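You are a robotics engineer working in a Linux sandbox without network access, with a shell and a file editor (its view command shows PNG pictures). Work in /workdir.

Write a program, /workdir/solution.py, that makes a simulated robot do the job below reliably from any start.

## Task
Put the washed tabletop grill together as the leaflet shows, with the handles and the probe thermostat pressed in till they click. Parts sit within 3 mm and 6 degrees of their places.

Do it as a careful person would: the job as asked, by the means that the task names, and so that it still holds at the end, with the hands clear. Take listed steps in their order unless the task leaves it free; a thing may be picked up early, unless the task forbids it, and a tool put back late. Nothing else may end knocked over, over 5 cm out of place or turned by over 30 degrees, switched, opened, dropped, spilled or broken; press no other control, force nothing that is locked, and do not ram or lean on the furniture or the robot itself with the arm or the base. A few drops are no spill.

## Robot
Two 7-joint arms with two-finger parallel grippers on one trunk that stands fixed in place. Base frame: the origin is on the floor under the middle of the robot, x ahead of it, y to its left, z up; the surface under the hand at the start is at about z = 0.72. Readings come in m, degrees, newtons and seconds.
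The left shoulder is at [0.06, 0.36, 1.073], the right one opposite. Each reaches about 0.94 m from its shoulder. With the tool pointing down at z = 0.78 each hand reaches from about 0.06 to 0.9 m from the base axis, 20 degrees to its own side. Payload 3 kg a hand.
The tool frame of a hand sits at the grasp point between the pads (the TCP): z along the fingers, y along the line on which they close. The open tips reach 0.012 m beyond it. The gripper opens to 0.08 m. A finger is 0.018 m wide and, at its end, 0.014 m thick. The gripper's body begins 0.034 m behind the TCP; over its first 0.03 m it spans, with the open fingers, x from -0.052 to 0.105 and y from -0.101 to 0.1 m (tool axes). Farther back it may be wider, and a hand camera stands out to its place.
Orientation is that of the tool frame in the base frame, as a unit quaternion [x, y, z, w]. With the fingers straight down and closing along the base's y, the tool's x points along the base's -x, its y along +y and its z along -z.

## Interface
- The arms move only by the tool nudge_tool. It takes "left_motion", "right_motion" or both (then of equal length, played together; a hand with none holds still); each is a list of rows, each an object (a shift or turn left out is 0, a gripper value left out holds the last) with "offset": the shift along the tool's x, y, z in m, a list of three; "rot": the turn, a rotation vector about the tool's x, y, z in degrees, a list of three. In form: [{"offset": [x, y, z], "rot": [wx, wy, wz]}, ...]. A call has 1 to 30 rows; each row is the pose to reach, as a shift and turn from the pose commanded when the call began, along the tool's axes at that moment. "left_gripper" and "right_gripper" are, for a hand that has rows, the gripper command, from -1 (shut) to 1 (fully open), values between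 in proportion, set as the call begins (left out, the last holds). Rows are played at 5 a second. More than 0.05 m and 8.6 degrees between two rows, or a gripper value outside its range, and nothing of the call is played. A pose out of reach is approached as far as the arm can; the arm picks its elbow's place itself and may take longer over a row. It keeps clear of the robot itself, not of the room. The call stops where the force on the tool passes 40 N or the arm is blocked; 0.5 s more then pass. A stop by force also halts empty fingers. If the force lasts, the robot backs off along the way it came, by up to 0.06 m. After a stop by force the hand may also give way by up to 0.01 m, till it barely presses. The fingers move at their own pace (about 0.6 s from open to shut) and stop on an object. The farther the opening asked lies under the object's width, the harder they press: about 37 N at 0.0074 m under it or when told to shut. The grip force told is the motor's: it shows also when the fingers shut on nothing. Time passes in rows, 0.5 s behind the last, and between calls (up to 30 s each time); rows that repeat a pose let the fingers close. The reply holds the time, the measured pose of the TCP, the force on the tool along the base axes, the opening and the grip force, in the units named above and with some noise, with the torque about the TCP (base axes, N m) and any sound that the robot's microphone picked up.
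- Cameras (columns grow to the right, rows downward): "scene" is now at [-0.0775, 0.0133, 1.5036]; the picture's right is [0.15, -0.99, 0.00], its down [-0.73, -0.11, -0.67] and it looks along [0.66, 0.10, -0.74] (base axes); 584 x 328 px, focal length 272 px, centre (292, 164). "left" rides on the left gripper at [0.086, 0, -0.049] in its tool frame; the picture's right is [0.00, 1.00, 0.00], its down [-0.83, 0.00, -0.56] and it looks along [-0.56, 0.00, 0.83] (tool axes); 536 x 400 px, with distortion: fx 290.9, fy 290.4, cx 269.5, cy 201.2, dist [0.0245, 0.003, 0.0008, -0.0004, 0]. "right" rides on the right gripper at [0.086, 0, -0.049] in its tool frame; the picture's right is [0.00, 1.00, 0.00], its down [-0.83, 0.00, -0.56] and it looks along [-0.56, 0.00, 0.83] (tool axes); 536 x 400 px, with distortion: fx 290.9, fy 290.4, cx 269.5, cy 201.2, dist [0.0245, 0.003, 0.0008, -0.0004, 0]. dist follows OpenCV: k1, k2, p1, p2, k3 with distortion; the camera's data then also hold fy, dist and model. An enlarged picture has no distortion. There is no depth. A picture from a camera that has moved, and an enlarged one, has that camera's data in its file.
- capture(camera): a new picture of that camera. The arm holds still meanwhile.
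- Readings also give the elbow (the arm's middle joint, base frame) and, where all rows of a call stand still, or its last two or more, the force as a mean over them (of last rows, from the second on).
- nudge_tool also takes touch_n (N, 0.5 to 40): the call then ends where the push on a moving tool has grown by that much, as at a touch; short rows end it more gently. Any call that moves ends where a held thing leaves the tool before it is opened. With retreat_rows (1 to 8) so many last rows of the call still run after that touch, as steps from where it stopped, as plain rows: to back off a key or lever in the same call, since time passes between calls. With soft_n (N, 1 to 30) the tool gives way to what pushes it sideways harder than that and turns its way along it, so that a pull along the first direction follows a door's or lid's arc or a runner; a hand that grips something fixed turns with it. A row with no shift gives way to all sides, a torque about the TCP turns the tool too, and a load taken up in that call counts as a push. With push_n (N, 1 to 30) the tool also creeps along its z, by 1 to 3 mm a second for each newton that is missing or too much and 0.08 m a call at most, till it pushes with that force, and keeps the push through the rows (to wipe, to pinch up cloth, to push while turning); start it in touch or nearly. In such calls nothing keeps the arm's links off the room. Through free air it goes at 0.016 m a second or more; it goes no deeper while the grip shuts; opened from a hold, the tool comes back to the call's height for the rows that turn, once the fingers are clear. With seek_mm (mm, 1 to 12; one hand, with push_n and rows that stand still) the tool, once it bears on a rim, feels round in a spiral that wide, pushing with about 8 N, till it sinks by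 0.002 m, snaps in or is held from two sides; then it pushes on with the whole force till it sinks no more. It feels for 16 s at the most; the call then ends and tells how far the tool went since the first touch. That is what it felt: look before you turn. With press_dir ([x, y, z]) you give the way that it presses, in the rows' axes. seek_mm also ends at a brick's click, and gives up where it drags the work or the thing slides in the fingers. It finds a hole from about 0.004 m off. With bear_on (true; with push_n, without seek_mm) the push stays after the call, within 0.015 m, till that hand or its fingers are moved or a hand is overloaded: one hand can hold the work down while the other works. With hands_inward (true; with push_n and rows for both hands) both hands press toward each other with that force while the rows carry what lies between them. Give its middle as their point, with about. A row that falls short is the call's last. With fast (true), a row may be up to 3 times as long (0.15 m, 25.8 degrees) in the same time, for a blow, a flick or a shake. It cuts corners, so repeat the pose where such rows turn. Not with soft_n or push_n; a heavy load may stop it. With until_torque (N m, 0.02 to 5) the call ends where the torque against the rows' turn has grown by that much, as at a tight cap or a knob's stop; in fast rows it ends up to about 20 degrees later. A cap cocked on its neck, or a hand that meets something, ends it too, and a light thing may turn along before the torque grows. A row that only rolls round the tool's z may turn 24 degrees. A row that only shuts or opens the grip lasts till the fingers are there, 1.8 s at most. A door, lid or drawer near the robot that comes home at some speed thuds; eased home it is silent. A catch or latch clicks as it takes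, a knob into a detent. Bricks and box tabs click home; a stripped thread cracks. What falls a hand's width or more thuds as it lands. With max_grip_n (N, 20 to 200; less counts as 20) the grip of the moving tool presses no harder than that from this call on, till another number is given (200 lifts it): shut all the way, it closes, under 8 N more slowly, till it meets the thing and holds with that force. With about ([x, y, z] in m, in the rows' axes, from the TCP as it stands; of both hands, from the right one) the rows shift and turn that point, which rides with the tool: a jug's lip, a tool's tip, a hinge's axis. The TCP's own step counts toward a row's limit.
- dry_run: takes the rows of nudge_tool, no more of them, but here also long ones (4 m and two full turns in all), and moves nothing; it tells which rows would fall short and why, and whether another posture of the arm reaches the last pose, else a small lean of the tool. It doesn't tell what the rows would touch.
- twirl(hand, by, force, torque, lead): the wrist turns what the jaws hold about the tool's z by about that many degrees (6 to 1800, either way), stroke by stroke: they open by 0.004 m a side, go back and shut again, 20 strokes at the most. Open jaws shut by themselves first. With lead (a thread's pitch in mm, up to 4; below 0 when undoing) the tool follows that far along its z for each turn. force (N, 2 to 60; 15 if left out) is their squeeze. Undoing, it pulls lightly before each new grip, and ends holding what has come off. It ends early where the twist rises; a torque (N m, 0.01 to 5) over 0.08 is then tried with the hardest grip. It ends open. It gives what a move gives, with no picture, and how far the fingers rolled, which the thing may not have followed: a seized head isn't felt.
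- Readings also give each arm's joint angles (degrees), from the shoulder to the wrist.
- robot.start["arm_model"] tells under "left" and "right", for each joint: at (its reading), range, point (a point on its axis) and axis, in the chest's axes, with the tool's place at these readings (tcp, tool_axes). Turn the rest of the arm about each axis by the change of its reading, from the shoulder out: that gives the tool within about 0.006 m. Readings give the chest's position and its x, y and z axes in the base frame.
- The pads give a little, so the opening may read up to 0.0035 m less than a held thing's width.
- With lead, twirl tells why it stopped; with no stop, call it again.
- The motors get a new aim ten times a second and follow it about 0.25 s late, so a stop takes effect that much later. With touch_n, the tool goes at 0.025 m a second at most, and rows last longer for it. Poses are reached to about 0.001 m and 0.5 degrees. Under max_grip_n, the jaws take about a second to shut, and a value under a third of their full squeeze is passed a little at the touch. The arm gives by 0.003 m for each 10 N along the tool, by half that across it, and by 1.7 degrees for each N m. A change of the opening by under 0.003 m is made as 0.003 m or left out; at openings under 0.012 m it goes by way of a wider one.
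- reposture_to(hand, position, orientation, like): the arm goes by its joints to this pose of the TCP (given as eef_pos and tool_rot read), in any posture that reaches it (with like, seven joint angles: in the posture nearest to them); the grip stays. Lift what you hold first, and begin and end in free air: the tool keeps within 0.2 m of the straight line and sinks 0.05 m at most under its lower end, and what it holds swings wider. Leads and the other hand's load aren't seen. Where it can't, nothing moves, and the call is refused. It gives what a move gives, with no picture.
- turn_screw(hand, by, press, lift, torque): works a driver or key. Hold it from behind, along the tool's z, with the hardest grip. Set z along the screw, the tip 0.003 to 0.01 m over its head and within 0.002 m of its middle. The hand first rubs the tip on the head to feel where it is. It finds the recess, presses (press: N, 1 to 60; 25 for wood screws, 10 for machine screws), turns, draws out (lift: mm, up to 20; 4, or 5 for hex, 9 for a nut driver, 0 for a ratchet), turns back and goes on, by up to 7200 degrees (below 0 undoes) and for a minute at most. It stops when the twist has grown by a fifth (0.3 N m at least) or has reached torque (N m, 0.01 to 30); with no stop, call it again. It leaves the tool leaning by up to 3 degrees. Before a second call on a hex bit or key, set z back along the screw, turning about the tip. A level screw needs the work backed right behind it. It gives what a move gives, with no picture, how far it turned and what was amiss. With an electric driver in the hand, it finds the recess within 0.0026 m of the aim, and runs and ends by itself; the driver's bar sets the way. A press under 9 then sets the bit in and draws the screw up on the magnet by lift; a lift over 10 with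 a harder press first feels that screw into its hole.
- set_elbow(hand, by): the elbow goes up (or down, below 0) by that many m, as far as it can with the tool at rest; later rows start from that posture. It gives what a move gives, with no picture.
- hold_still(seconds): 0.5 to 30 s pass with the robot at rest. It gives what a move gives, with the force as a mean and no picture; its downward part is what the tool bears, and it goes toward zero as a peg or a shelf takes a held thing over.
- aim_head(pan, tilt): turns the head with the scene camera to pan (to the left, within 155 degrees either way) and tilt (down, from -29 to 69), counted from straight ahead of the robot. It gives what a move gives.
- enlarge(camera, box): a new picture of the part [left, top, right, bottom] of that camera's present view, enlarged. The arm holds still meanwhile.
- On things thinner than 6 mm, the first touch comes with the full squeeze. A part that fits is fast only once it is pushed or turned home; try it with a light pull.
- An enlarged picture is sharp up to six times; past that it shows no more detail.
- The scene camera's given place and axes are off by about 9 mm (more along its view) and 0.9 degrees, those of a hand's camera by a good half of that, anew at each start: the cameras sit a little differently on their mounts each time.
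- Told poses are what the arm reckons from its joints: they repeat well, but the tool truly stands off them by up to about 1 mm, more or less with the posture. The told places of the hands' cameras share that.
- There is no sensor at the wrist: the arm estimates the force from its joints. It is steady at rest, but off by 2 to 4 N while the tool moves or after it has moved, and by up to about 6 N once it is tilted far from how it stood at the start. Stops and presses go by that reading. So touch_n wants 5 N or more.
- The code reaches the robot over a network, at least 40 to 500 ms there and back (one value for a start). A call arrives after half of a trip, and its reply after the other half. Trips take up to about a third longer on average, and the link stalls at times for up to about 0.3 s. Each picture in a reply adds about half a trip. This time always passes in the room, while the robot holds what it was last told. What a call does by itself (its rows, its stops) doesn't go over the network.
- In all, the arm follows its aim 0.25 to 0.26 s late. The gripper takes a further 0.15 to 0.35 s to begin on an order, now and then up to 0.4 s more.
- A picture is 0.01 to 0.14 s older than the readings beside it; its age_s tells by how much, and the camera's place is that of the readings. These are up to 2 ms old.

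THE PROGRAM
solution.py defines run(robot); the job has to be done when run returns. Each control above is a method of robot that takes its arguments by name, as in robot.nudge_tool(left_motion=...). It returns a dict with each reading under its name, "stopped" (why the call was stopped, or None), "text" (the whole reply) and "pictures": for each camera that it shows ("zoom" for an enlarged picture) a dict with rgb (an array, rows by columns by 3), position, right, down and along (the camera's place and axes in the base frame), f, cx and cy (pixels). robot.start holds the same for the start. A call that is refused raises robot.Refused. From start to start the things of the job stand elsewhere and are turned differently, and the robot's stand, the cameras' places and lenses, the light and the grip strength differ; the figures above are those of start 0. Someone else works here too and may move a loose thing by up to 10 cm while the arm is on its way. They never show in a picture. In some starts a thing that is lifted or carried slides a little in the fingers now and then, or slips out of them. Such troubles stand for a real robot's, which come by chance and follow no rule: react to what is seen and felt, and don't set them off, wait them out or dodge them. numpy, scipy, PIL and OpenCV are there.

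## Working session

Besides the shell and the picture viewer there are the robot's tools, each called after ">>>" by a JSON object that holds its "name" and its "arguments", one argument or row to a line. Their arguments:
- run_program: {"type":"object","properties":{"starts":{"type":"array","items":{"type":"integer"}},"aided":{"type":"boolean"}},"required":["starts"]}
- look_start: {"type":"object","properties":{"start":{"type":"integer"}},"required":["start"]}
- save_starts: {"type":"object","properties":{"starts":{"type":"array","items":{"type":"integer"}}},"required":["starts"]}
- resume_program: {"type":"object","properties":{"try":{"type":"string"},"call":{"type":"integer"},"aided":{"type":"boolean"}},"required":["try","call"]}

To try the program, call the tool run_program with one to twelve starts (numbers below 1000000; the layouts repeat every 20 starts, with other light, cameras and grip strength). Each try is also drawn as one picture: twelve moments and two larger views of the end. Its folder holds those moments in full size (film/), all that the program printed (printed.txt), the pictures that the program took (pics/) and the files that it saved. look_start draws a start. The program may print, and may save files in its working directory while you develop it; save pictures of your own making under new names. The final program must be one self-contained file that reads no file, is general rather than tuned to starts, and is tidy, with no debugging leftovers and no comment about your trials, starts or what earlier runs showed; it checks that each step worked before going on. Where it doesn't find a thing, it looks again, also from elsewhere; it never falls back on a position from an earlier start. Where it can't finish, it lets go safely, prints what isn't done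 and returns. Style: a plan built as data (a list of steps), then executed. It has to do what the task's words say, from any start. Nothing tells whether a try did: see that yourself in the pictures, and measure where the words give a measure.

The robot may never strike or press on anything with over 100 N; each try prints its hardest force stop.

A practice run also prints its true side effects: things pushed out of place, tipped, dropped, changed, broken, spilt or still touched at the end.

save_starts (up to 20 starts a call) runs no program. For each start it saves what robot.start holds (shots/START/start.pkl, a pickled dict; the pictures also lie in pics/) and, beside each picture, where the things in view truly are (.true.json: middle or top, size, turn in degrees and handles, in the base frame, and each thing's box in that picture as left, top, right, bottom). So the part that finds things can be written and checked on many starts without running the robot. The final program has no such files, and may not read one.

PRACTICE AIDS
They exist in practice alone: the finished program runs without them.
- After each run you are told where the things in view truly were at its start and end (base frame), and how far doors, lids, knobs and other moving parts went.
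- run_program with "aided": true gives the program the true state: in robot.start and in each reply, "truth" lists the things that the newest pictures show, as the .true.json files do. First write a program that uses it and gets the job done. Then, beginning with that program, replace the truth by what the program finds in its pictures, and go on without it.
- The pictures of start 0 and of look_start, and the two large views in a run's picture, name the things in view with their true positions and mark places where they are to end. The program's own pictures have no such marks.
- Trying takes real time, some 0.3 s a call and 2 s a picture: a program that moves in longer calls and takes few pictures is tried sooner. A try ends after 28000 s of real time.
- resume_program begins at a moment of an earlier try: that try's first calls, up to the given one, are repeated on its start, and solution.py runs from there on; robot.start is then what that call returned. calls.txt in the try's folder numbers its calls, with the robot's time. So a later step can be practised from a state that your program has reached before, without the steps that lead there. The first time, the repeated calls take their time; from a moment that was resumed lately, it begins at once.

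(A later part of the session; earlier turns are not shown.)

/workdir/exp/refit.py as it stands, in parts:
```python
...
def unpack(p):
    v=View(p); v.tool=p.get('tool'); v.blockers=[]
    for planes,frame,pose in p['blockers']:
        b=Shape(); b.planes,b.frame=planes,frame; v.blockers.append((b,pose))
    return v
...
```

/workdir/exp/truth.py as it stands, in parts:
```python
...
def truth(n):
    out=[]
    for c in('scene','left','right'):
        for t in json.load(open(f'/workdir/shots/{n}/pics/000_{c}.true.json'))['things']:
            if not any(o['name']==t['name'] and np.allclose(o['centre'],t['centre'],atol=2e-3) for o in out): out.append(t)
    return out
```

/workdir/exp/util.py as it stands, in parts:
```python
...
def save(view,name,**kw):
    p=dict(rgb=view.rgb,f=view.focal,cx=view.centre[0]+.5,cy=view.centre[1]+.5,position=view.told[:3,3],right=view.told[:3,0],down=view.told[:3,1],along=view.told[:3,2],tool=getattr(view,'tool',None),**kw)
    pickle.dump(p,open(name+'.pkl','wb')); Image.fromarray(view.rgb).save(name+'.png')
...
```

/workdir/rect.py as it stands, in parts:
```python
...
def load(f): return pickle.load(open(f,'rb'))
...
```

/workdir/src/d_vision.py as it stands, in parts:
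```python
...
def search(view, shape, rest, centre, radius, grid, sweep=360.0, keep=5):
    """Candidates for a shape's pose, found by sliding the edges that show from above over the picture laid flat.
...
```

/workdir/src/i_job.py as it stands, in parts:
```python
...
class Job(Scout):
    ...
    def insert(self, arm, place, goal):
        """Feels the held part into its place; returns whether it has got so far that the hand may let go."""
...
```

```bash
cd /workdir && cat exp/trace.py exp/refit.py exp/truth.py mk py; cat tmp/p9.py; cat exp/sheet.py; ls runs/012_start5 | head -80
```

```text
# ---- development tracing
import pickle, time, sys, traceback, base64
from PIL import Image, ImageDraw
np.set_printoptions(precision=2,suppress=True,linewidth=200)
def log(*a): print(*a,file=open("log.txt","a"))
def rel(A,B): s=as_step(inv(A)@B); return np.r_[s[:3]*1000,np.degrees(s[3:])].round(1)
class Proxy:
    def __init__(s,r): s._r=r; s.n=0; s.start=r.start; s.Refused=r.Refused; s.t=0
    def __getattr__(s,name):
        def call(**k):
            s.n+=1; out=getattr(s._r,name)(**k); s.t=out.get('time',s.t)
            extra=[l for l in out['text'].split('\n') if any(w in l.lower() for w in('sound','heard','click','thud'))]
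            if extra: log('   #%d SOUND'%s.n,extra)
            return out
        return call
G={}
def who(d=2):
    f=sys._getframe(d); names=[]
    while f and len(names)<3: names.append(f.f_code.co_name); f=f.f_back
    return '<'.join(names)
_play=Arm.play
def play(s,poses,gap=None,**o):
    st=_play(s,poses,gap,**o); opt={k:v for k,v in o.items()}
    log('   #%d t%.0f %s %s n%d'%(G['r'].n,G['r'].t,s.name[0],who(),len(poses)),'g%s'%gap if gap is not None else '',opt or '','err',rel(poses[-1],s.pose),'F',s.force,'gap',s.opening.__round__(1),'q',s.angles.round().astype(int) if len(poses)>8 else '',(st or '')[:100].replace('the force on the tool changed by as much as was asked','TOUCH').split('; the comm')[0], s.reply['text'][:400].split('\n')[0] if 'seek_mm' in o else '')
    return st
Arm.play=play
def overlay(view,items,others=()):
    im=cv2.resize(view.rgb,None,fx=1.5,fy=1.5,interpolation=cv2.INTER_CUBIC)
    for shape,pose in items:
        e=Edges(view,shape,pose,3,others)
        if not e.count: continue
        o,c=e.nearest(1.2)
        for p,oo,cc in zip(e.pixels,o,c):
            q=(p+.5)*1.5-.5; cv2.circle(im,(int(q[0]*16),int(q[1]*16)),14,(0,255,0) if cc>.3 and abs(oo)<1.3 else (255,0,255),-1,cv2.LINE_AA,4)
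    return im
def pack(v): return dict(rgb=v.rgb,f=v.focal,cx=v.centre[0]+.5,cy=v.centre[1]+.5,position=v.pose[:3,3],right=v.pose[:3,0],down=v.pose[:3,1],along=v.pose[:3,2],tool=getattr(v,'tool',None),blockers=[(b.planes,b.frame,p) for b,p in v.blockers])
KINDS=[v for v in list(globals().values()) if isinstance(v,Kind)]
def sname(shape): return 'housing' if shape is HOUSING else next((k.name for k in KINDS if k.shape is shape),'?')
_fit=fit
def fit(shape,pose,views,doubt,others=()):
    f=_fit(shape,pose,views,doubt,others); w=sys._getframe(1).f_code.co_name
    if w=='best_fit': w=sys._getframe(2).f_code.co_name
    if w not in('candidates','<listcomp>','<genexpr>','sight_housing','sight_pads'):
        G['k']=G.get('k',0)+1; tag='f%03d_%s_%s'%(G['k'],w,sname(shape).split()[-1])
        each=[_fit(shape,f.pose,[v],spread(*[.001]*6),others) for v in views] if len(views)>1 else []
        log('  FIT',tag,'%.2f/%d'%(f.score,f.count),' '.join('%.2f/%d'%(e.score,e.count) for e in each),'moved',rel(pose,f.pose),'in housing',rel(G['job'].bench.housing,f.pose) if G['job'].bench else '')
        pickle.dump(dict(shape=sname(shape),pose=pose,found=f.pose,views=[pack(v) for v in views],doubt=doubt,others=[(sname(s),p) for s,p in others]),open(tag+'.pkl','wb'))
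        if shape is not HOUSING or f.score<.6:
            ims=[overlay(v,[(shape,f.pose)],others) for v in views]; h=max(i.shape[0] for i in ims)
            Image.fromarray(np.hstack([np.pad(i,((0,h-i.shape[0]),(0,0),(0,0))) for i in ims])).save(tag+'.jpg',quality=85)
    return f
_rec=Scout.recognise
def recognise(s,kind,views,*a,**k):
    t=time.time(); b=s.bench; n=len(b.parts)
    for v in views:
        if not hasattr(v,'saved'): G['v']=v.saved=G.get('v',0)+1; pickle.dump(pack(v),open('v%02d.pkl'%G['v'],'wb'))
    if not b.missing(kind): return
    out=_rec(s,kind,views,*a,**k)
    log('  RECOGNISE',kind.name,'v',[v.saved for v in views],[rel(b.housing,p.pose) for p in b.parts[n:]],'missing',b.missing(kind),'scores',G.pop('cand',''),'%.0fs'%(time.time()-t))
    return out
Scout.recognise=recognise
_cand=Bench.candidates
def candidates(s,*a):
    out=_cand(s,*a); best=[]
    for f in out:
        if all(np.linalg.norm(apply(f.pose,a[0].shape.middle)-apply(g.pose,a[0].shape.middle))>.008 for g in best): best.append(f)
    G['cand']=[round(float(f.score),2) for f in best[:a[0].count+2]]; return out
Bench.candidates=candidates
def state(job):
    b=job.bench; seats=[p[1] for p in PLAN]
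    return dict(housing=b.housing,table=b.table,parts=[(p.kind.name,p.pose,p.seated,seats.index(p.place) if p.place in seats else None) for p in b.parts],holders=[(sname(s),p) for s,p in b.holders],
        cams=[(c.place,c.mount,c.focal_scale) for c in(job.arms[1].camera,job.arms[0].camera,job.head)],start=G['start'],k=G.get('k',0))
def kind_of(n): return next(k for k in KINDS if k.name==n)
def restore(robot,st):
    robot.start=st['start']; G['start']=st['start']; G['k']=st['k']
    for c in st['start']['pictures'].values(): c['rgb']=np.zeros(c['shape'],'u1')
    job=Job(robot); job.bench=Bench(st['table']); job.bench.housing=st['housing']
    job.bench.parts=[Part(kind_of(n),p,None if i is None else PLAN[i][1],s) for n,p,s,i in st['parts']]; job.bench.holders=[(kind_of(n).shape,p) for n,p in st['holders']]
    for c,(pl,m,f) in zip((job.arms[1].camera,job.arms[0].camera,job.head),st['cams']): c.place,c.mount[:],c.focal_scale=pl,m,f
    r=robot.hold_still(seconds=.5)
    for a in job.arms: a.reply=r
    for c in st['start']['pictures'].values(): del c['rgb']
    return job
_take=Job.take
def take(s,part,move):
    log(' TAKE',part.kind.name,move.arm.name,'hold',part.kind.holds.index(move.hold),'slack',move.slack,'at',rel(s.bench.housing,part.pose),'to',rel(np.eye(4),move.place.pose))
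    return _take(s,part,move)
Job.take=take
_recover=Job.recover
def recover(s,arm,trouble):
    log(' TROUBLE',repr(trouble),'call',G['r'].n); Image.fromarray(s.overview().rgb).save('trouble%04d.jpg'%G['r'].n); return _recover(s,arm,trouble)
Job.recover=recover
_is_at=Job.is_at
def is_at(s,part,pose):
    ok=_is_at(s,part,pose); log('  ISAT',ok,rel(part.pose,pose)); return ok
Job.is_at=is_at
_insert=Job.insert
def insert(s,arm,place,goal):
    ok=_insert(s,arm,place,goal); log('  INSERT',ok,'off',((arm.pose[:3,3]-goal[:3,3])/MM).round(1),'clicked',arm.clicked); return ok
Job.insert=insert
_do=Job.carry_out
def do(s,kind,seat):
    i=next(i for i,p in enumerate(PLAN) if p[1] is seat)
    log('STEP',i,kind.name,'call',G['r'].n,'t %.0f'%G['r'].t,'real %.0f'%(time.time()-G['t0'])); pickle.dump(state(s),open('state%02d.pkl'%i,'wb'))
    return _do(s,kind,seat)
Job.carry_out=do
_init=Job.__init__
def init(s,robot): _init(s,robot); G['job']=s
Job.__init__=init
_run=run
def run(robot):
    G['t0']=time.time(); robot=G['r']=Proxy(robot)
    try:
        if RESUME:
            st=pickle.loads(base64.b64decode(RESUME)); job=restore(robot,st); robot.n=st['call']+1; main(job,st['step'])
        else:
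            G['start']={k:v for k,v in robot.start.items() if k not in('truth','pictures')}
            G['start']['pictures']={c:{**{k:v for k,v in p.items() if k!='rgb'},'shape':p['rgb'].shape} for c,p in robot.start['pictures'].items()}
            _run(robot)
    except Exception as e:
        log(traceback.format_exc()); print('EXC',repr(e)[:150])
    log('END t %.0f real %.0f calls %d'%(robot.t,time.time()-G['t0'],robot.n))
def main(job,step):
    for kind,seat in PLAN[step:STOP]: job.carry_out(kind,seat)
    job.withdraw()
RESUME=None; STOP=None
from dev import *
import dev
KINDS=[v for v in list(vars(dev).values()) if isinstance(v,Kind)]
def rel(A,B): s=as_step(inv(A)@B); return np.r_[s[:3]*1000,np.degrees(s[3:])].round(1)
def shp(n): return HOUSING if n=='housing' else next(k.shape for k in KINDS if k.name==n)
def unpack(p):
    v=View(p); v.tool=p.get('tool'); v.blockers=[]
    for planes,frame,pose in p['blockers']:
        b=Shape(); b.planes,b.frame=planes,frame; v.blockers.append((b,pose))
    return v
def loadfit(f):
    d=pickle.load(open(f,'rb')); d['shape']=shp(d['shape']); d['views']=[unpack(p) for p in d['views']]; d['others']=[(shp(n),p) for n,p in d['others'] if n!='?']; return d
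if __name__=='__main__':
    fs=sorted(glob.glob(sys.argv[1])); R={}
    for f in fs:
        d=loadfit(f); s=f.split('_')[-1][:5]
        for fin,ne,k in eval(sys.argv[2]):
            Edges.FINEST=fin*MM; dev.NEFF=ne
            r=fit(d['shape'],d['pose'],d['views'],d['doubt']*k,d['others']); m=rel(d['pose'],r.pose)
            s+=' | %.2f %s'%(r.score,' '.join('%4.1f'%x for x in m)); R.setdefault((fin,ne,k),[]).append(np.r_[r.score,abs(m)])
        if len(sys.argv)>3: print(s)
    for k,v in R.items(): print(k,np.mean(v,0),np.min(v,0)[0].round(2))
import json,glob,numpy as np
def truth(n):
    out=[]
    for c in('scene','left','right'):
        for t in json.load(open(f'/workdir/shots/{n}/pics/000_{c}.true.json'))['things']:
            if not any(o['name']==t['name'] and np.allclose(o['centre'],t['centre'],atol=2e-3) for o in out): out.append(t)
    return out
#!/bin/bash
# ./mk [extra.py...]  -> traced build;  R=runs/dir:step ./mk -> resume build
cd /workdir; cat src/[a-y]_*.py exp/trace.py "$@" > solution.py
if [ -n "$R" ]; then python3 - <<'P' >> solution.py
import os,pickle,base64,re,sys
d,step=os.environ['R'].split(':'); st=pickle.load(open('%s/state%02d.pkl'%(d,int(step)),'rb')); st['step']=int(step)
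st['call']=int(re.search(r'^STEP %s .* call (\d+)'%step,open(d+'/log.txt').read(),re.M).group(1)); print('call',st['call'],file=sys.stderr)
print('RESUME=%r'%base64.b64encode(pickle.dumps(st)).decode())
P
fi
#!/bin/bash
cd /workdir; PYTHONPATH=/workdir:$PYTHONPATH exec python3 "$@"
import re,glob
for n in(2,4,5,7,8,9,11,13,15,16,17,19):
    s='%2d'%n
    for l in open(f'runs/012_start{n}/log.txt'):
        if l.startswith('STEP'): break
        m=re.match(r'  RECOGNISE (.*) v \[(\d+).*missing (\d) scores (.*)\] ',l)
        if m: s+=' %s%s%s:%s'%(m[1].split()[-1][:3],m[2],'!' if m[3]!='0' else '',','.join('%.0f'%(100*float(x)) for x in re.findall(r'\(([\d.-]+)\)',m[4])[:(5 if 'ins' in m[1] else 3 if m[1] in('carrying handle','sloped splash guard') else 2)]))
    print(s)
import sys,glob
from PIL import Image,ImageDraw
sc=float(sys.argv[1]); cols=int(sys.argv[2]); fs=[f for p in sys.argv[3:] for f in sorted(glob.glob(p))]
ims=[Image.open(f).convert('RGB') for f in fs]; ims=[i.resize((int(i.width*sc),int(i.height*sc)),Image.LANCZOS).point(lambda v:255*(v/255)**.75) for i in ims]
for i,f in zip(ims,fs): ImageDraw.Draw(i).text((3,3),f.replace('runs/',''),fill=(0,255,255))
rows=[ims[i:i+cols] for i in range(0,len(ims),cols)]
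out=Image.new('RGB',(max(sum(i.width for i in r) for r in rows),sum(max(i.height for i in r) for r in rows))); y=0
for r in rows:
    x=0
    for i in r: out.paste(i,(x,y)); x+=i.width
    y+=max(i.height for i in r)
out.save('/workdir/tmp/a.png'); print(out.size)
calls.txt
f001_get_bearings_housing.pkl
f002_examine_warmer.jpg
f002_examine_warmer.pkl
f003_take_chute.jpg
f003_take_chute.pkl
f004_follow_housing_housing.pkl
f005_close_view_housing.pkl
f006_line_up_chute.jpg
f006_line_up_chute.pkl
f007_line_up_chute.jpg
f007_line_up_chute.pkl
f008_follow_housing_housing.pkl
f009_close_view_housing.pkl
f010_line_up_chute.jpg
f010_line_up_chute.pkl
f011_follow_housing_housing.pkl
f012_close_view_housing.pkl
f013_verify_chute.jpg
f013_verify_chute.pkl
f014_take_reflector.jpg
f014_take_reflector.pkl
f015_follow_housing_housing.pkl
f016_close_view_housing.jpg
f016_close_view_housing.pkl
f017_line_up_reflector.jpg
f017_line_up_reflector.pkl
f018_line_up_reflector.jpg
f018_line_up_reflector.pkl
f019_follow_housing_housing.pkl
f020_close_view_housing.pkl
f021_line_up_reflector.jpg
f021_line_up_reflector.pkl
f022_follow_housing_housing.pkl
f023_close_view_housing.pkl
f024_verify_reflector.jpg
f024_verify_reflector.pkl
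f025_take_insulator.jpg
f025_take_insulator.pkl
f026_follow_housing_housing.pkl
f027_close_view_housing.pkl
f028_line_up_insulator.jpg
f028_line_up_insulator.pkl
f029_follow_housing_housing.pkl
f030_close_view_housing.pkl
f031_line_up_insulator.jpg
f031_line_up_insulator.pkl
f032_follow_housing_housing.pkl
f033_close_view_housing.pkl
f034_verify_insulator.jpg
f034_verify_insulator.pkl
f035_take_insulator.jpg
f035_take_insulator.pkl
f036_follow_housing_housing.pkl
f037_close_view_housing.pkl
f038_line_up_insulator.jpg
f038_line_up_insulator.pkl
f039_line_up_insulator.jpg
f039_line_up_insulator.pkl
f040_follow_housing_housing.pkl
f041_close_view_housing.pkl
f042_line_up_insulator.jpg
f042_line_up_insulator.pkl
f043_line_up_insulator.jpg
f043_line_up_insulator.pkl
f044_follow_housing_housing.pkl
f045_close_view_housing.pkl
f046_verify_insulator.jpg
f046_verify_insulator.pkl
f047_take_insulator.jpg
f047_take_insulator.pkl
f048_follow_housing_housing.pkl
f049_close_view_housing.pkl
f050_line_up_insulator.jpg
f050_line_up_insulator.pkl
f051_follow_housing_housing.pkl
f052_close_view_housing.pkl
f053_line_up_insulator.jpg
f053_line_up_insulator.pkl
f054_follow_housing_housing.pkl
```

```bash
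cd /workdir && cat > tmp/t1.py <<'E'
import sys; sys.path.insert(0,'exp')
from truth import *
t=truth(2)
for o in t: print({k:(np.round(v,3).tolist() if isinstance(v,(list,float)) else v) for k,v in o.items() if k not in('box',)})
E
python3 tmp/t1.py | cut -c1-260; cat exp/plan1.py; cat dev.py | head -60
```

```text
{'name': 'grill housing', 'centre': [0.665, 0.265, 0.751], 'size': [0.328, 0.2, 0.062], 'yaw': -90.0, 'tilt': 0, 'foot_top_z': [0.72, 0.782]}
{'name': 'cooking plate', 'centre': [0.589, 0.616, 0.739], 'size': [0.24, 0.162, 0.026], 'yaw': -84.0, 'tilt': 0, 'foot_top_z': [0.726, 0.752]}
{'name': 'heat reflector', 'centre': [0.767, 0.634, 0.735], 'size': [0.22, 0.14, 0.019], 'yaw': -84.0, 'tilt': 0, 'foot_top_z': [0.726, 0.745]}
{'name': 'insulator', 'centre': [0.65, 0.05, 0.739], 'size': [0.018, 0.018, 0.026], 'yaw': -90.0, 'tilt': 0, 'foot_top_z': [0.726, 0.752]}
{'name': 'insulator', 'centre': [0.65, 0.007, 0.739], 'size': [0.018, 0.018, 0.026], 'yaw': -90.0, 'tilt': 0, 'foot_top_z': [0.726, 0.752]}
{'name': 'insulator', 'centre': [0.594, 0.088, 0.728], 'size': [0.018, 0.018, 0.026], 'yaw': 3.0, 'tilt': 90, 'foot_top_z': [0.717, 0.74]}
{'name': 'insulator', 'centre': [0.65, -0.079, 0.739], 'size': [0.018, 0.018, 0.026], 'yaw': -90.0, 'tilt': 0, 'foot_top_z': [0.726, 0.752]}
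{'name': 'heating element', 'centre': [0.813, -0.053, 0.737], 'size': [0.171, 0.078, 0.022], 'yaw': 74.0, 'tilt': 0, 'foot_top_z': [0.726, 0.748]}
{'name': 'grease chute', 'centre': [0.65, -0.128, 0.739], 'size': [0.04, 0.018, 0.026], 'yaw': -90.0, 'tilt': 0, 'foot_top_z': [0.726, 0.752]}
{'name': 'grease cup', 'centre': [0.555, -0.075, 0.739], 'size': [0.088, 0.103, 0.026], 'yaw': -90.0, 'tilt': 0, 'foot_top_z': [0.726, 0.752]}
{'name': 'bun warmer', 'centre': [0.68, -0.228, 0.733], 'size': [0.278, 0.046, 0.02], 'yaw': 173.0, 'tilt': 1, 'foot_top_z': [0.72, 0.746]}
{'name': 'long splash guard', 'centre': [0.855, 0.24, 0.759], 'size': [0.24, 0.002, 0.07], 'yaw': -96.0, 'tilt': 4, 'foot_top_z': [0.724, 0.794]}
{'name': 'sloped splash guard', 'centre': [0.83, 0.243, 0.759], 'size': [0.14, 0.002, 0.07], 'yaw': -96.0, 'tilt': 4, 'foot_top_z': [0.724, 0.794]}
{'name': 'sloped splash guard', 'centre': [0.805, 0.245, 0.759], 'size': [0.14, 0.002, 0.07], 'yaw': -96.0, 'tilt': 4, 'foot_top_z': [0.724, 0.794]}
{'name': 'carrying handle', 'centre': [0.705, 0.018, 0.751], 'size': [0.016, 0.086, 0.046], 'yaw': 0.0, 'tilt': 0, 'foot_top_z': [0.728, 0.774]}
{'name': 'carrying handle', 'centre': [0.705, -0.092, 0.751], 'size': [0.016, 0.086, 0.046], 'yaw': 0.0, 'tilt': 0, 'foot_top_z': [0.728, 0.774]}
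from dev import *
from exp.truth import truth
import time
class Rb: pass
def bench_of(n):
    rb=Rb(); rb.start=pickle.load(open(f'shots/{n}/start.pkl','rb')); job=Job(rb); T=truth(n)
    h=[t for t in T if t['name']=='grill housing'][0]['centre']; B=job.bench=Bench(shift(h[0],h[1],.72))
    for k in {p[0].name:p[0] for p in PLAN}.values():
        for t in T:
            if t['name']!=k.name: continue
            r=k.rests[1] if k is INSULATOR and t['centre'][2]<.73 else np.eye(4)
            p=shift(*t['centre'])@turn(z=t['yaw']+(0 if 'guard' in k.name or r is not None and r[2,2]<.5 else 90))@r@shift(*-k.shape.middle)
            if k is PLATE: p[2,3]=.726
            if k is HANDLE: p[2,3]=.727
            if r[2,2]<.5: p[2,3]=.729
            B.parts.append(Part(k,p))
        if k is THERMOSTAT and B.missing(k): B.parts.append(Part(k,B.housing@mm(-95,-235,6)))
    job.find=lambda k:None
    return job
def step(job,kind,seat):
    B=job.bench; s=[]
    for _ in range(5):
        try: part,m=job.choose(kind,seat)
        except Trouble: s.append('FAIL'); part=sorted(B.loose(kind),key=lambda p:p.pose[0,3])[0]; break
        tool=part.pose@m.pick_twin@m.hold.pose@turn(x=m.slack); t2=mm(z=m.place.drop)@B.housing@m.place.pose@m.place_twin@m.hold.pose
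        c=max(m.arm.strain(tool),m.arm.strain(t2))
        s.append('%s%d%s%s'%(m.arm.name[0],kind.holds.index(m.hold),'s%d'%m.slack if m.slack else '','(%.0f)'%c if c>3 else ''))
        part.pose=B.housing@m.place.pose@m.place_twin
        if m.place is seat: break
    part.pose=B.housing@seat.pose; part.seated=True
    return '+'.join(s)
def one(n):
    job=bench_of(n); s='%2d'%n; t0=time.time()
    for kind,seat in PLAN: s+=' %s:%s'%(kind.name.split()[-1][:3],step(job,kind,seat) if job.bench.loose(kind) else 'none')
    return s+' %.0fs'%(time.time()-t0)
if __name__=='__main__':
    from multiprocessing import Pool
    for r in Pool(2).imap(one,eval(sys.argv[1])): print(r)
def why(n,k):
    job=bench_of(n); B=job.bench
    for kind,seat in PLAN[:k]: step(job,kind,seat)
    kind,seat=PLAN[k]; explain(job,sorted(B.loose(kind),key=lambda p:p.pose[0,3])[0],seat)
def explain(job,part,seat):
    B=job.bench; kind=part.kind
    print('==',kind.name,(part.pose[:3,3]-B.housing[:3,3])*1000,heading(part.pose))
    for nm,pose,slacks in(('pick',part.pose,kind.slack),('place',mm(z=seat.drop)@B.housing@seat.pose,[0])):
        for arm in job.arms:
            s=''
            for i,h in enumerate(kind.holds):
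                o=[(arm.strain(pose@t@h.pose@turn(x=sl))+abs(sl)/4,pose@t@h.pose@turn(x=sl)) for t in kind.twins for sl in slacks if (pose@t@h.pose)[2,2]<-.55]
                if not o: continue
                c,tool=min(o,key=lambda x:x[0])
                names=[('hous',(HOUSING,B.housing)),('surr',(SURROUNDINGS,B.table))]+[(p.kind.name[-5:],p.body) for p in B.parts if p is not part]
                r=min((room_between([(sh,tool)],[b])*1000,hn+'/'+nm2) for nm2,b in names for hn,sh in(('f',finger_shape(h.opening)),('p',PALM)))
                s+=' %d:%.0f,%.0f%s'%(i,c,r[0],r[1] if r[0]<2 else '')
                if np.isinf(c) and len(kind.holds)<4: s+=str(arm.solve(tool))
            print('  ',nm,arm.name[0],s)
import glob,pickle,sys
import numpy as np, cv2
from PIL import Image, ImageDraw
for _f in sorted(glob.glob('/workdir/src/[a-y]_*.py')): exec(compile(open(_f).read(),_f,'exec'))
from rect import load,rect,stack
np.set_printoptions(precision=2,suppress=True,linewidth=160)
def draw(view,items,scale=2,gain=1,crop=None,label=None,dots=True):
    im=view.rgb if gain==1 else (255*(view.rgb/255.)**(1/gain)).astype('u1')
    im=cv2.resize(im,None,fx=scale,fy=scale,interpolation=cv2.INTER_CUBIC)
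    for shape,pose in items:
        e=Edges(view,shape,pose,3,[(s,p) for s,p in items if s is not shape])
        if not e.count: continue
        o,c=e.nearest(1.2)
        for p,oo,cc in zip(e.pixels,o,c):
            q=(p+.5)*scale-.5
            cv2.circle(im,(int(q[0]*16),int(q[1]*16)),14,(0,255,0) if cc>.3 and abs(oo)<1 else (255,0,255),-1,cv2.LINE_AA,4)
    im=Image.fromarray(im)
    if crop: im=im.crop([c*scale for c in crop])
    if label: ImageDraw.Draw(im).text((3,3),label,fill=(0,255,255))
    return im
def bundle(build,par,free,pose,views,pose_doubt,mounts=(),widths=(6,4,3,2,2,1.5,1.5,1,1,1),vs=(.0004,.0008),others=(),focal=False,verbose=True):
    """geometry + pose + mounts + per-view nuisance"""
    par=dict(par); start=pose.copy(); told0=[v.told.copy() for v in views]; p0=dict(par)
    nm=len(mounts); nf=len(free); n=6+nf+7*nm+6*len(views)
    for w in widths:
        sh=build(**par); pert=[build(**{**par,k:par[k]+1e-3}) for k in free]
        A=np.zeros((n,n)); b=np.zeros(n); stats=[]
        def prior(i,val,sig):
            idx=np.arange(i,i+len(val)); A[idx,idx]+=1/np.array(sig)**2; b[idx]-=np.array(val)/np.array(sig)**2
        prior(0,as_step(inv(start)@pose),pose_doubt)
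        if nf: prior(6,[par[k]-p0[k] for k in free],[4.]*nf)
        for m in range(nm): prior(6+nf+7*m,np.r_[as_step(mounts[m]),0],[.006]*3+[.015]*3+[.01 if focal else 1e-7])
        for i,v in enumerate(views):
            o=6+nf+7*nm+6*i; prior(o,as_step(inv(told0[i])@v.told),[vs[0]]*3+[vs[1]]*3)
            e=Edges(v,sh,pose,2*w+.5,others)
            if not e.count: continue
            off,wt=e.weigh(w); J=np.zeros((e.count,n)); J[:,:6]=e.by_pose; J[:,o:o+6]=e.by_camera
            eye=apply(inv(pose),v.pose[:3,3]); P=sh.outline(eye)[0]
            for k,s2 in enumerate(pert):
                P2=s2.outline(eye)[0]
                if len(P2)==len(P): J[:,6+k]=np.sum((P2-P)[e.index]*e.by_pose[:,:3],1)/1e-3
            for m in range(nm):
                if v.mount is mounts[m]:
                    J[:,6+nf+7*m:12+nf+7*m]=e.by_camera; J[:,12+nf+7*m]=np.sum((e.pixels-v.centre)*e.normals,1)
            A+=J.T@(J*wt[:,None])/.25; b+=J.T@(wt*off)/.25
            stats.append((e.count,np.mean(wt>.3),np.sqrt(np.sum(wt*off**2)/max(wt.sum(),1e-9))))
        d=np.linalg.solve(A,b); pose=pose@as_pose(d[:6])
        for k,name in enumerate(free): par[name]+=d[6+k]
        for m in range(nm):
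            mounts[m][:]=mounts[m]@as_pose(d[6+nf+7*m:12+nf+7*m])
            for v in views:
                if v.mount is mounts[m]: v.focal*=1+d[12+nf+7*m]
        for i,v in enumerate(views): v.told=v.told@as_pose(d[6+nf+7*nm+6*i:][:6])
    sd=np.sqrt(np.diag(np.linalg.inv(A)))
    if verbose:
        print('pose',pose[:3,3]*1000,np.degrees(as_step(pose)[3:]))
        print(', '.join('%s=%.2f%s'%(k,par[k],'' if sd[6+i]<.15 else '(%.1f)'%sd[6+i]) for i,k in enumerate(free)))
        for m in mounts: print('mount',as_step(m)[:3]*1000,np.degrees(as_step(m)[3:]))
        print('views',' '.join('%d/%.2f/%.2f'%s for s in stats))
        if verbose>1:
```

```bash
cd /workdir && cat > tmp/t1.py <<'E'
import sys; sys.path.insert(0,'exp')
from truth import *
for n in range(20):
    t=truth(n); h=[o for o in t if o['name']=='grill housing'][0]['centre']
    s='%2d h(%d,%d)'%(n,h[0]*1000,h[1]*1000)
    for o in t:
        nm=o['name'].split()[-1][:3]
        if nm in('hou','gua','pla','ref') : 
            if nm=='hou' or o['name'].startswith('slop') or nm=='ref': continue
        if nm=='ins' and o['tilt']<45: 
            if ' ins' in s: continue
        if nm=='han' and ' han' in s and o['tilt']<10: continue
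        s+=' %s%s(%d,%d,%d)'%(nm,'*%d'%o['tilt'] if o['tilt']>10 else '',(o['centre'][0]-h[0])*1000,(o['centre'][1]-h[1])*1000,o['yaw'])
    print(s)
E
python3 tmp/t1.py
```

```text
 0 h(615,265) pla(-98,359,-91) ins(-133,-160,-153) ele(121,-301,-90) chu(-15,-393,-90) cup(-110,-340,-90) war(70,-507,174) gua(187,4,-96) han(40,-247,0)
 1 h(615,165) pla(-86,332,-85) ins(19,-208,171) ele(138,-290,-85) chu(10,-393,-85) cup(-67,-336,-172) war(30,-446,5) gua(177,-26,-91) han(53,-243,5)
 2 h(665,265) pla(-76,351,-84) ins(-15,-215,-90) ins*90(-71,-177,3) ele(147,-318,74) chu(-15,-393,-90) cup(-109,-340,-90) war(15,-493,173) gua(189,-25,-96) han(39,-247,0)
 3 h(615,115) pla(-95,339,-84) ins(79,-306,-42) ele(176,-295,-95) chu(-15,-393,-90) cup(-134,-351,-5) war(-28,-516,-19) gua(192,-34,-94) han(40,-247,0)
 4 h(565,115) pla(-69,390,-108) ins(-19,-226,-87) ins*90(78,-181,-10) ele(120,-304,-87) chu(-9,-403,-87) cup(-131,-364,15) war(8,-457,3) gua(201,-38,-91) han(37,-255,3)
 5 h(515,65) pla(-80,341,-86) ins(-32,-202,88) ele(165,-441,92) chu(-2,-388,85) cup(-108,-347,-130) war(-45,-504,18) gua(182,3,-89) han(40,-247,0)
 6 h(565,215) pla(-106,368,-93) ins(-14,-215,-90) ins*90(-88,-172,-176) ele(121,-301,-90) chu(-14,-393,-90) cup(-131,-338,115) war(9,-531,-5) gua(200,14,-91) han(40,-247,0)
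 7 h(565,165) pla(-71,376,-92) ins(4,-203,21) ele(121,-301,-90) chu(-132,-159,68) cup(-110,-339,-90) war(0,-446,0) gua(199,-4,-93) han(40,-247,0)
 8 h(565,265) pla(-76,341,-86) ins*90(-60,-176,178) ele(129,-311,103) chu(-14,-393,-90) cup(-109,-340,-90) war(0,-447,0) gua(190,39,-84) han(40,-247,0)
 9 h(565,215) pla(-83,347,-98) ins(-14,-215,-90) ele(121,-300,-90) chu(-14,-393,-90) cup(-109,-339,-90) war(0,-447,0) gua(193,-35,-97) han(40,-247,0)
10 h(665,165) pla(-70,375,-90) ins(-15,-215,-90) ele(166,-362,-175) chu(-15,-393,-90) cup(-132,-341,132) war(32,-502,156) gua(195,-46,-90) han(39,-247,0)
11 h(665,115) pla(-72,420,-111) ins(31,-228,45) ele(149,-308,-89) chu(15,-401,-89) cup(-81,-350,-89) war(30,-456,1) gua(195,-54,-96) han(68,-255,1)
12 h(615,115) pla(-83,360,-94) ins(-23,-238,-90) ins*90(-42,-185,177) ele(139,-302,-86) chu(10,-403,-86) cup(-88,-357,-86) war(29,-456,4) gua(193,18,-95) han(55,-254,4)
13 h(515,215) pla(-125,406,84) ins(-57,-421,-45) ele(121,-301,-90) chu(12,-438,-58) cup(-110,-339,-90) war(-23,-538,-166) gua(194,18,-89) han(40,-247,0)
14 h(665,115) pla(-47,377,-90) ins(-74,-186,-86) ele(121,-301,-90) chu(-125,-422,-136) cup(-110,-340,-90) war(6,-494,-176) gua(197,6,-90) han(39,-247,0)
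15 h(665,265) pla(-54,377,-95) ins(-38,-214,140) ele(174,-403,94) chu(-5,-393,-86) cup(-103,-347,-86) war(-12,-508,-151) gua(187,41,-88) han(39,-243,4)
16 h(665,165) pla(-83,362,-83) ins(4,-190,-168) ele(119,-309,-91) chu(-18,-400,-91) cup(-127,-346,54) war(-71,-482,-179) gua(195,-7,-88) han(38,-255,-1)
17 h(515,215) pla(-98,330,-84) ins(-17,-243,67) ele(169,-361,-100) chu(-9,-406,-90) cup(-108,-365,-173) war(-51,-513,-21) gua(198,-47,-94) han(45,-259,0)
18 h(565,65) pla(-53,357,-86) ins(-14,-258,-90) ele(138,-313,-98) chu(-14,-393,-90) cup(-110,-340,-90) war(0,-447,0) gua(182,-43,-93) han(40,-247,0) the*90(-107,-235,-90)
19 h(665,65) pla(-84,341,-83) ins(-4,-216,-85) ele(138,-290,-85) chu(11,-393,-85) cup(-90,-334,13) war(73,-482,-170) gua(200,17,-89) han(52,-243,5)
```

```bash
cd /workdir && for n in 2 4 5 7 8 9 11 13 15 16 17 19; do echo "== $n: $(grep -c TAKE runs/012_start$n/log.txt) takes; $(tail -1 runs/012_start$n/log.txt)"; grep TROUBLE runs/012_start$n/log.txt | sed 's/ TROUBLE //; s/call.*//' | sort | uniq -c | cut -c1-130; done; python3 tmp/p9.py
```

```text
== 2: 10 takes; END t 1566 real 2168 calls 572
      1 Lost('the insulator did not come between the fingers as it should') 
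      3 Lost('the insulator is not where it was') 
      1 Lost('the insulator slipped out of the fingers') 
== 4: 5 takes; END t 937 real 1356 calls 322
== 5: 13 takes; END t 1140 real 1658 calls 509
== 7: 17 takes; END t 1238 real 1814 calls 622
      1 Lost('the cooking plate slipped out of the fingers') 
      1 Lost('the probe thermostat is not where it was') 
      1 Trouble('the cooking plate cannot be made out in the fingers') 
== 8: 5 takes; END t 450 real 838 calls 195
== 9: 18 takes; END t 924 real 1445 calls 476
      1 Lost('the long splash guard is not free to be grasped') 
      1 Trouble('the cooking plate cannot be made out in the fingers') 
== 11: 10 takes; END t 669 real 1103 calls 326
      2 Lost('the cooking plate slipped out of the fingers') 
      1 Lost('the heating element slipped out of the fingers') 
== 13: 18 takes; END t 731 real 1098 calls 376
     10 Lost('the cooking plate slipped out of the fingers') 
      1 Lost('the grease chute is not where it was') 
== 15: 19 takes; END t 1004 real 1534 calls 511
      1 Lost('the heat reflector slipped out of the fingers') 
== 16: 17 takes; END t 704 real 1100 calls 364
      1 Lost('the cooking plate is not free to be grasped') 
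      9 Lost('the cooking plate slipped out of the fingers') 
== 17: 20 takes; END t 1402 real 2047 calls 668
      1 Lost('the carrying handle is not free to be grasped') 
      3 Lost('the cooking plate slipped out of the fingers') 
      1 Lost('the long splash guard is not where it was') 
      1 Lost('the sloped splash guard is not free to be grasped') 
      1 Trouble('the sloped splash guard cannot be made out in the fingers') 
== 19: 0 takes; END t 555 real 944 calls 229
 2 pla1:90,47 ref1:81,42 gua3:91,65 gua3:94,88,74 cup5:77,43 the5:93,61 ele5:87,65 war5!:67,45 han5:91,91,56 chu5:84,43 ins5!:95,94,93,69,67 war7!:71,47 ins7!:79,66,44,44,43 war5:67,50 ins5!:69,67,57,48,48 ins7!:79,66,48,44,44
 4 pla1:92,37 ref1:81,47 gua3:87,67 gua3:94,88,71 cup5!:74,37 the5:92,59 ele5:89,62 war5!:70,58 han5:87,85,56 chu5:87,37 ins5:95,92,85,74,62 cup7!:61,42 war7!:73,58 cup5:74,37 war5:71,58
 5 pla1:89,40 ref1:80,40 gua3:77,61 gua3:90,88,67 cup5:78,40 the5:93,60 ele5:80,65 war5!:38,36 han5:88,86,60 chu5:87,36 ins5:94,92,87,85,48 war7!:71,54 war5!:39,38 war7:71,54
 7 pla1:93,36 ref1:79,41 gua3:88,61 gua3:91,86,73 cup5!:71,36 the5:90,58 ele5:79,69 war5!:64,51 han5:84,83,53 chu5!:71,42 ins5!:91,86,78,73,48 cup7!:60,38 war7!:67,52 chu7!:46,45 ins7:86,49,46,44,44 cup5:71,36 war5:64,51 chu5:71,48
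 8 pla1:92,37 ref1:83,44 gua3:92,69 gua3:91,89,68 cup5:80,44 the5:93,61 ele5:80,63 war5:83,70 han5:89,89,42 chu5:91,43 ins5!:97,95,94,68,61 ins7!:61,54,52,40,39 ins5!:68,61,59,54,51 ins7!:61,54,52,40,39
 9 pla1:92,41 ref1:78,72 gua3:90,68 gua3:87,85,68 cup5:89,46 the5:95,62 ele5:90,67 war5:76,61 han5:87,86,53 chu5:89,35 ins5:95,91,85,84,48
11 pla1:97,39 ref1:83,45 gua3:84,67 gua3:80,78,65 cup5!:73,43 the5:92,57 ele5:84,51 war5!:71,59 han5:83,82,53 chu5:87,60 ins5:92,88,85,84,48 cup7!:66,43 war7!:67,52 cup5:73,43 war5:72,58
13 pla1:95,39 ref1:81,46 gua3:90,65 gua3:89,85,71 cup5:90,48 the5:93,61 ele5:94,70 war5!:48,44 han5:93,92,60 chu5!:83,72 ins5:96,95,86,85,50 war7:77,54 chu7:92,58
15 pla1:91,39 ref1:77,42 gua3!:54,53 gua3:84,83,65 cup5:74,40 the5:92,63 ele5:82,66 war5!:45,45 han5:90,88,62 chu5:81,43 ins5!:94,91,87,48,41 war7!:70,57 ins7:87,65,48,45,40 gua3!:54,53 war5!:45,45 war7:70,57
16 pla1:84,33 ref1:77,41 gua3:78,62 gua3:86,82,79 cup5!:58,34 the5:91,59 ele5:80,42 war5!:36,33 han5:83,82,55 chu5:80,39 ins5:91,90,84,79,59 cup7!:50,39 war7!:65,48 cup5:58,34 war5!:35,34 war7:65,48
17 pla1:87,38 ref1:79,44 gua3:88,71 gua3:94,88,71 cup5:81,45 the5:95,62 ele5:88,70 war5!:60,37 han5:91,89,60 chu5:84,52 ins5:97,95,91,75,66 war7:75,61
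19 pla1:89,36 ref1:79,44 gua3:81,66 gua3:85,83,73 cup5!:53,44 the5!:59,39 ele5!:72,66 war5:80,63 han5!:65,61,52 chu5!:46,45 ins5!:86,71,66,66,64 cup7!:60,40 the7!:63,49 ele7:74,54 han7!:63,61,55 chu7!:72,50 ins7!:70,69,65,63,61 cup5!:53,44 the5!:59,39 han5!:65,61,52 chu5!:46,42 ins5!:71,66,66,64,63 cup7!:60,40 the7!:63,49 han7!:63,61,55 chu7!:72,57 ins7!:70,69,65,63,61
```

```bash
cd /workdir && for n in 2 11 15; do echo == $n; grep -n -B3 -A4 "TROUBLE.*\(insulator\|element\|reflector\) slipped" runs/012_start$n/log.txt | cut -c1-230; done; grep -h "FIT.*line_up" runs/012_start*/log.txt | python3 -c "
import sys,re
import numpy as np
for l in sys.stdin:
    m=re.search(r'FIT (\S+) ([\d.]+).*moved \[(.*?)\]',l); v=np.array(m[3].split(),float)
    if 'plate' not in m[1] and (np.abs(v[:3]).max()>3.5 or np.abs(v[3:]).max()>4) and float(m[2])>.65: print(m[1][13:],m[2],v)
" | head -40
```

```text
== 2
288-   #265 t686 l go<feel<take n9  {'touch_n': 7} err [-0.2 -0.7 -0.2 -0.4  0.3  0.3] F [-0.8 -0.3  1.2] gap 30.4 q [ 11  33  13 116 -52  63 -30]  
289-   #266 t688 l go<feel<take n9  {'touch_n': 5} err [ 0.   0.   0.4 -0.1  0.3 -0.1] F [-1.5 -0.8 -0.4] gap 30.4 q [ 10  34  12 116 -52  62 -30]  
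290-   #267 t690 l set_gap<take<take n4 g0  err [-0.1 -0.1 -0.2  0.1 -0.3 -0. ] F [-1.  -0.3  0. ] gap 16.6 q   
291: TROUBLE Lost('the insulator slipped out of the fingers') call 268
292-   #270 t694 l set_gap<let_go<recover n4 g9.0  err [ 0.1  0.2 -0.   0.   0.   0. ] F [-1.8  0.9 -0.8] gap 10.0 q   
293-   #271 t696 l go<move<let_go n6   err [-0.  -0.4 -0.   0.   0.   0. ] F [-0.8  0.  -1. ] gap 10.0 q   
294-   #272 t700 l go<move<travel n14 g80.0  err [-0.   0.  -0.3 -0.  -0.1 -0. ] F [2.1 1.9 0.9] gap 80.0 q [ -1   4  11 128   2  60  10]  
295-   #274 t703 l go<move<travel n12 g80.0  err [-0.3  0.4  1.   0.3 -0.1  0. ] F [-1.1 -0.4 -0.2] gap 80.0 q [ -2   5  12 129 -15  53 -56]  
== 11
248-   #203 t392 r go<feel<take n9  {'touch_n': 7} err [-0.2  0.3 -0.5  0.2 -0.  -0. ] F [ 0.6 -0.4  0.5] gap 53.9 q [  6  65   1  63  -1  53 -83]  
249-   #204 t395 r go<feel<take n10  {'touch_n': 5} err [ 0.2  0.1  0.3 -0.4  0.  -0.1] F [ 0.4 -1.1  0.6] gap 53.9 q [  6  67   1  61  -1  54 -83]  
250-   #205 t397 r set_gap<take<take n4 g0  err [ 0.   0.  -0.1  0.   0.   0. ] F [ 0.5 -1.1  0.8] gap 44.0 q   
251: TROUBLE Lost('the heating element slipped out of the fingers') call 206
252-   #208 t400 r go<move<let_go n6   err [-0.3  0.4  0.2 -0.1  0.1  0. ] F [ 0.5  0.  -0.2] gap 0.0 q   
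253-   #209 t404 r go<move<travel n14 g80.0  err [ 0.1  0.2 -0.   0.   0.1  0.1] F [ 1.4 -0.3  0.6] gap 80.0 q [ 18  50 -10  60  11  82   8]  
254-   #211 t407 r go<move<travel n12 g80.0  err [ 0.5 -0.3 -0.2  0.  -0.1  0. ] F [-0.1 -1.   0.4] gap 80.0 q [ 14  50  -4  60  -8  76 -61]  
255-  RECOGNISE heating element v [9, 10] [array([ 149.1, -381.9,    5.2,   -0. ,    1.3,    1.1])] missing 0 scores [np.float64(0.79), np.float64(0.5), np.float64(0.46)] 5s
== 15
86-   #80 t211 l go<feel<take n8  {'touch_n': 7} err [ 0.8  0.   0.  -0.  -0.1 -0.1] F [ 2.7  2.6 -2. ] gap 19.8 q   
87-   #81 t214 l go<feel<take n9  {'touch_n': 5} err [-0.1 -0.4 -0.5 -0.  -0.1 -0.1] F [ 1.4  3.6 -0.4] gap 19.8 q [ -22   66    2   65    1   44 -116]  
88-   #82 t216 l set_gap<take<take n4 g0  err [-0.2  0.2 -2.6  0.5 -0.  -0. ] F [0.4 3.4 1.9] gap 4.3 q   
89: TROUBLE Lost('the heat reflector slipped out of the fingers') call 83
90-   #85 t220 l set_gap<let_go<recover n4 g9.0  err [ 0.1 -0.  -0.   0.   0.   0. ] F [ 0.3  3.9 -3.5] gap 10.1 q   
91-   #86 t222 l go<move<let_go n6   err [-0.  -0.2 -0.1  0.   0.   0. ] F [ 0.5  2.7 -4. ] gap 10.1 q   
92-   #87 t226 l go<move<travel n15 g80.0  err [-0.3  0.1 -0.6 -0.1  0.  -0.1] F [ 1.5  2.7 -2.9] gap 79.9 q [-12  54 -16  52   8  86 -24]  
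93-   #89 t230 l go<move<travel n12 g80.0  err [-0.6 -0.2  0.1  0.1  0.   0.4] F [ 1.4  3.4 -2.4] gap 79.9 q [-16  51  -7  60  -7  69 -93]  
reflector 0.82 [ 0.   1.2 -3.9  0.1  0.3  0.2]
reflector 0.82 [ 0.   1.3 -3.9  0.1  0.3  0.3]
insulator 0.79 [ 0.  -0.2 -3.7 -0.3  0.1  0. ]
insulator 0.80 [ 0.1 -0.2 -3.8 -0.6  0.1 -0. ]
guard 0.67 [-19.3   1.8   1.1   0.2  14.8   0.1]
chute 0.77 [ 0.1  0.3 -6.4 -0.6 -0.1  0. ]
chute 0.78 [ 0.1  0.4 -6.5 -0.7 -0.1  0.1]
insulator 0.66 [ 1.8  0.3 -1.   2.1 -7.9 -0. ]
```

```bash
cd /workdir && ls runs/012_start2/*examine*insul*.jpg | head -20; ls runs/012_start8/*examine*insul*.jpg runs/012_start4/*examine*insul*.jpg| head; cat > tmp/v.py <<'E'
from exp.refit import *
ims=[]
for f in sys.argv[2:]:
    v=unpack(pickle.load(open(f,'rb'))); ims.append(Image.fromarray(v.rgb))
s=float(sys.argv[1]); ims=[i.resize((int(i.width*s),int(i.height*s)),Image.LANCZOS) for i in ims]
W=ims[0].width; H=ims[0].height; out=Image.new('RGB',(2*W,H*((len(ims)+1)//2)))
for k,i in enumerate(ims): out.paste(i,(k%2*W,k//2*H))
out.save('tmp/a.png')
E
./py tmp/v.py 1.4 runs/012_start2/v0[5-8].pkl
```

```text
runs/012_start2/f003_examine_insulator.jpg
runs/012_start2/f004_examine_insulator.jpg
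runs/012_start2/f005_examine_insulator.jpg
runs/012_start2/f006_examine_insulator.jpg
runs/012_start2/f065_examine_insulator.jpg
runs/012_start2/f066_examine_insulator.jpg
runs/012_start2/f067_examine_insulator.jpg
runs/012_start2/f068_examine_insulator.jpg
runs/012_start2/f069_examine_insulator.jpg
runs/012_start2/f070_examine_insulator.jpg
runs/012_start2/f071_examine_insulator.jpg
runs/012_start2/f072_examine_insulator.jpg
runs/012_start2/f073_examine_insulator.jpg
runs/012_start2/f074_examine_insulator.jpg
runs/012_start2/f075_examine_insulator.jpg
runs/012_start2/f078_examine_insulator.jpg
runs/012_start2/f079_examine_insulator.jpg
runs/012_start2/f080_examine_insulator.jpg
runs/012_start2/f081_examine_insulator.jpg
runs/012_start2/f082_examine_insulator.jpg
runs/012_start4/f060_examine_insulator.jpg
runs/012_start4/f061_examine_insulator.jpg
runs/012_start4/f062_examine_insulator.jpg
runs/012_start4/f063_examine_insulator.jpg
runs/012_start4/f064_examine_insulator.jpg
runs/012_start4/f065_examine_insulator.jpg
runs/012_start4/f066_examine_insulator.jpg
runs/012_start4/f067_examine_insulator.jpg
runs/012_start4/f068_examine_insulator.jpg
runs/012_start4/f069_examine_insulator.jpg
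```

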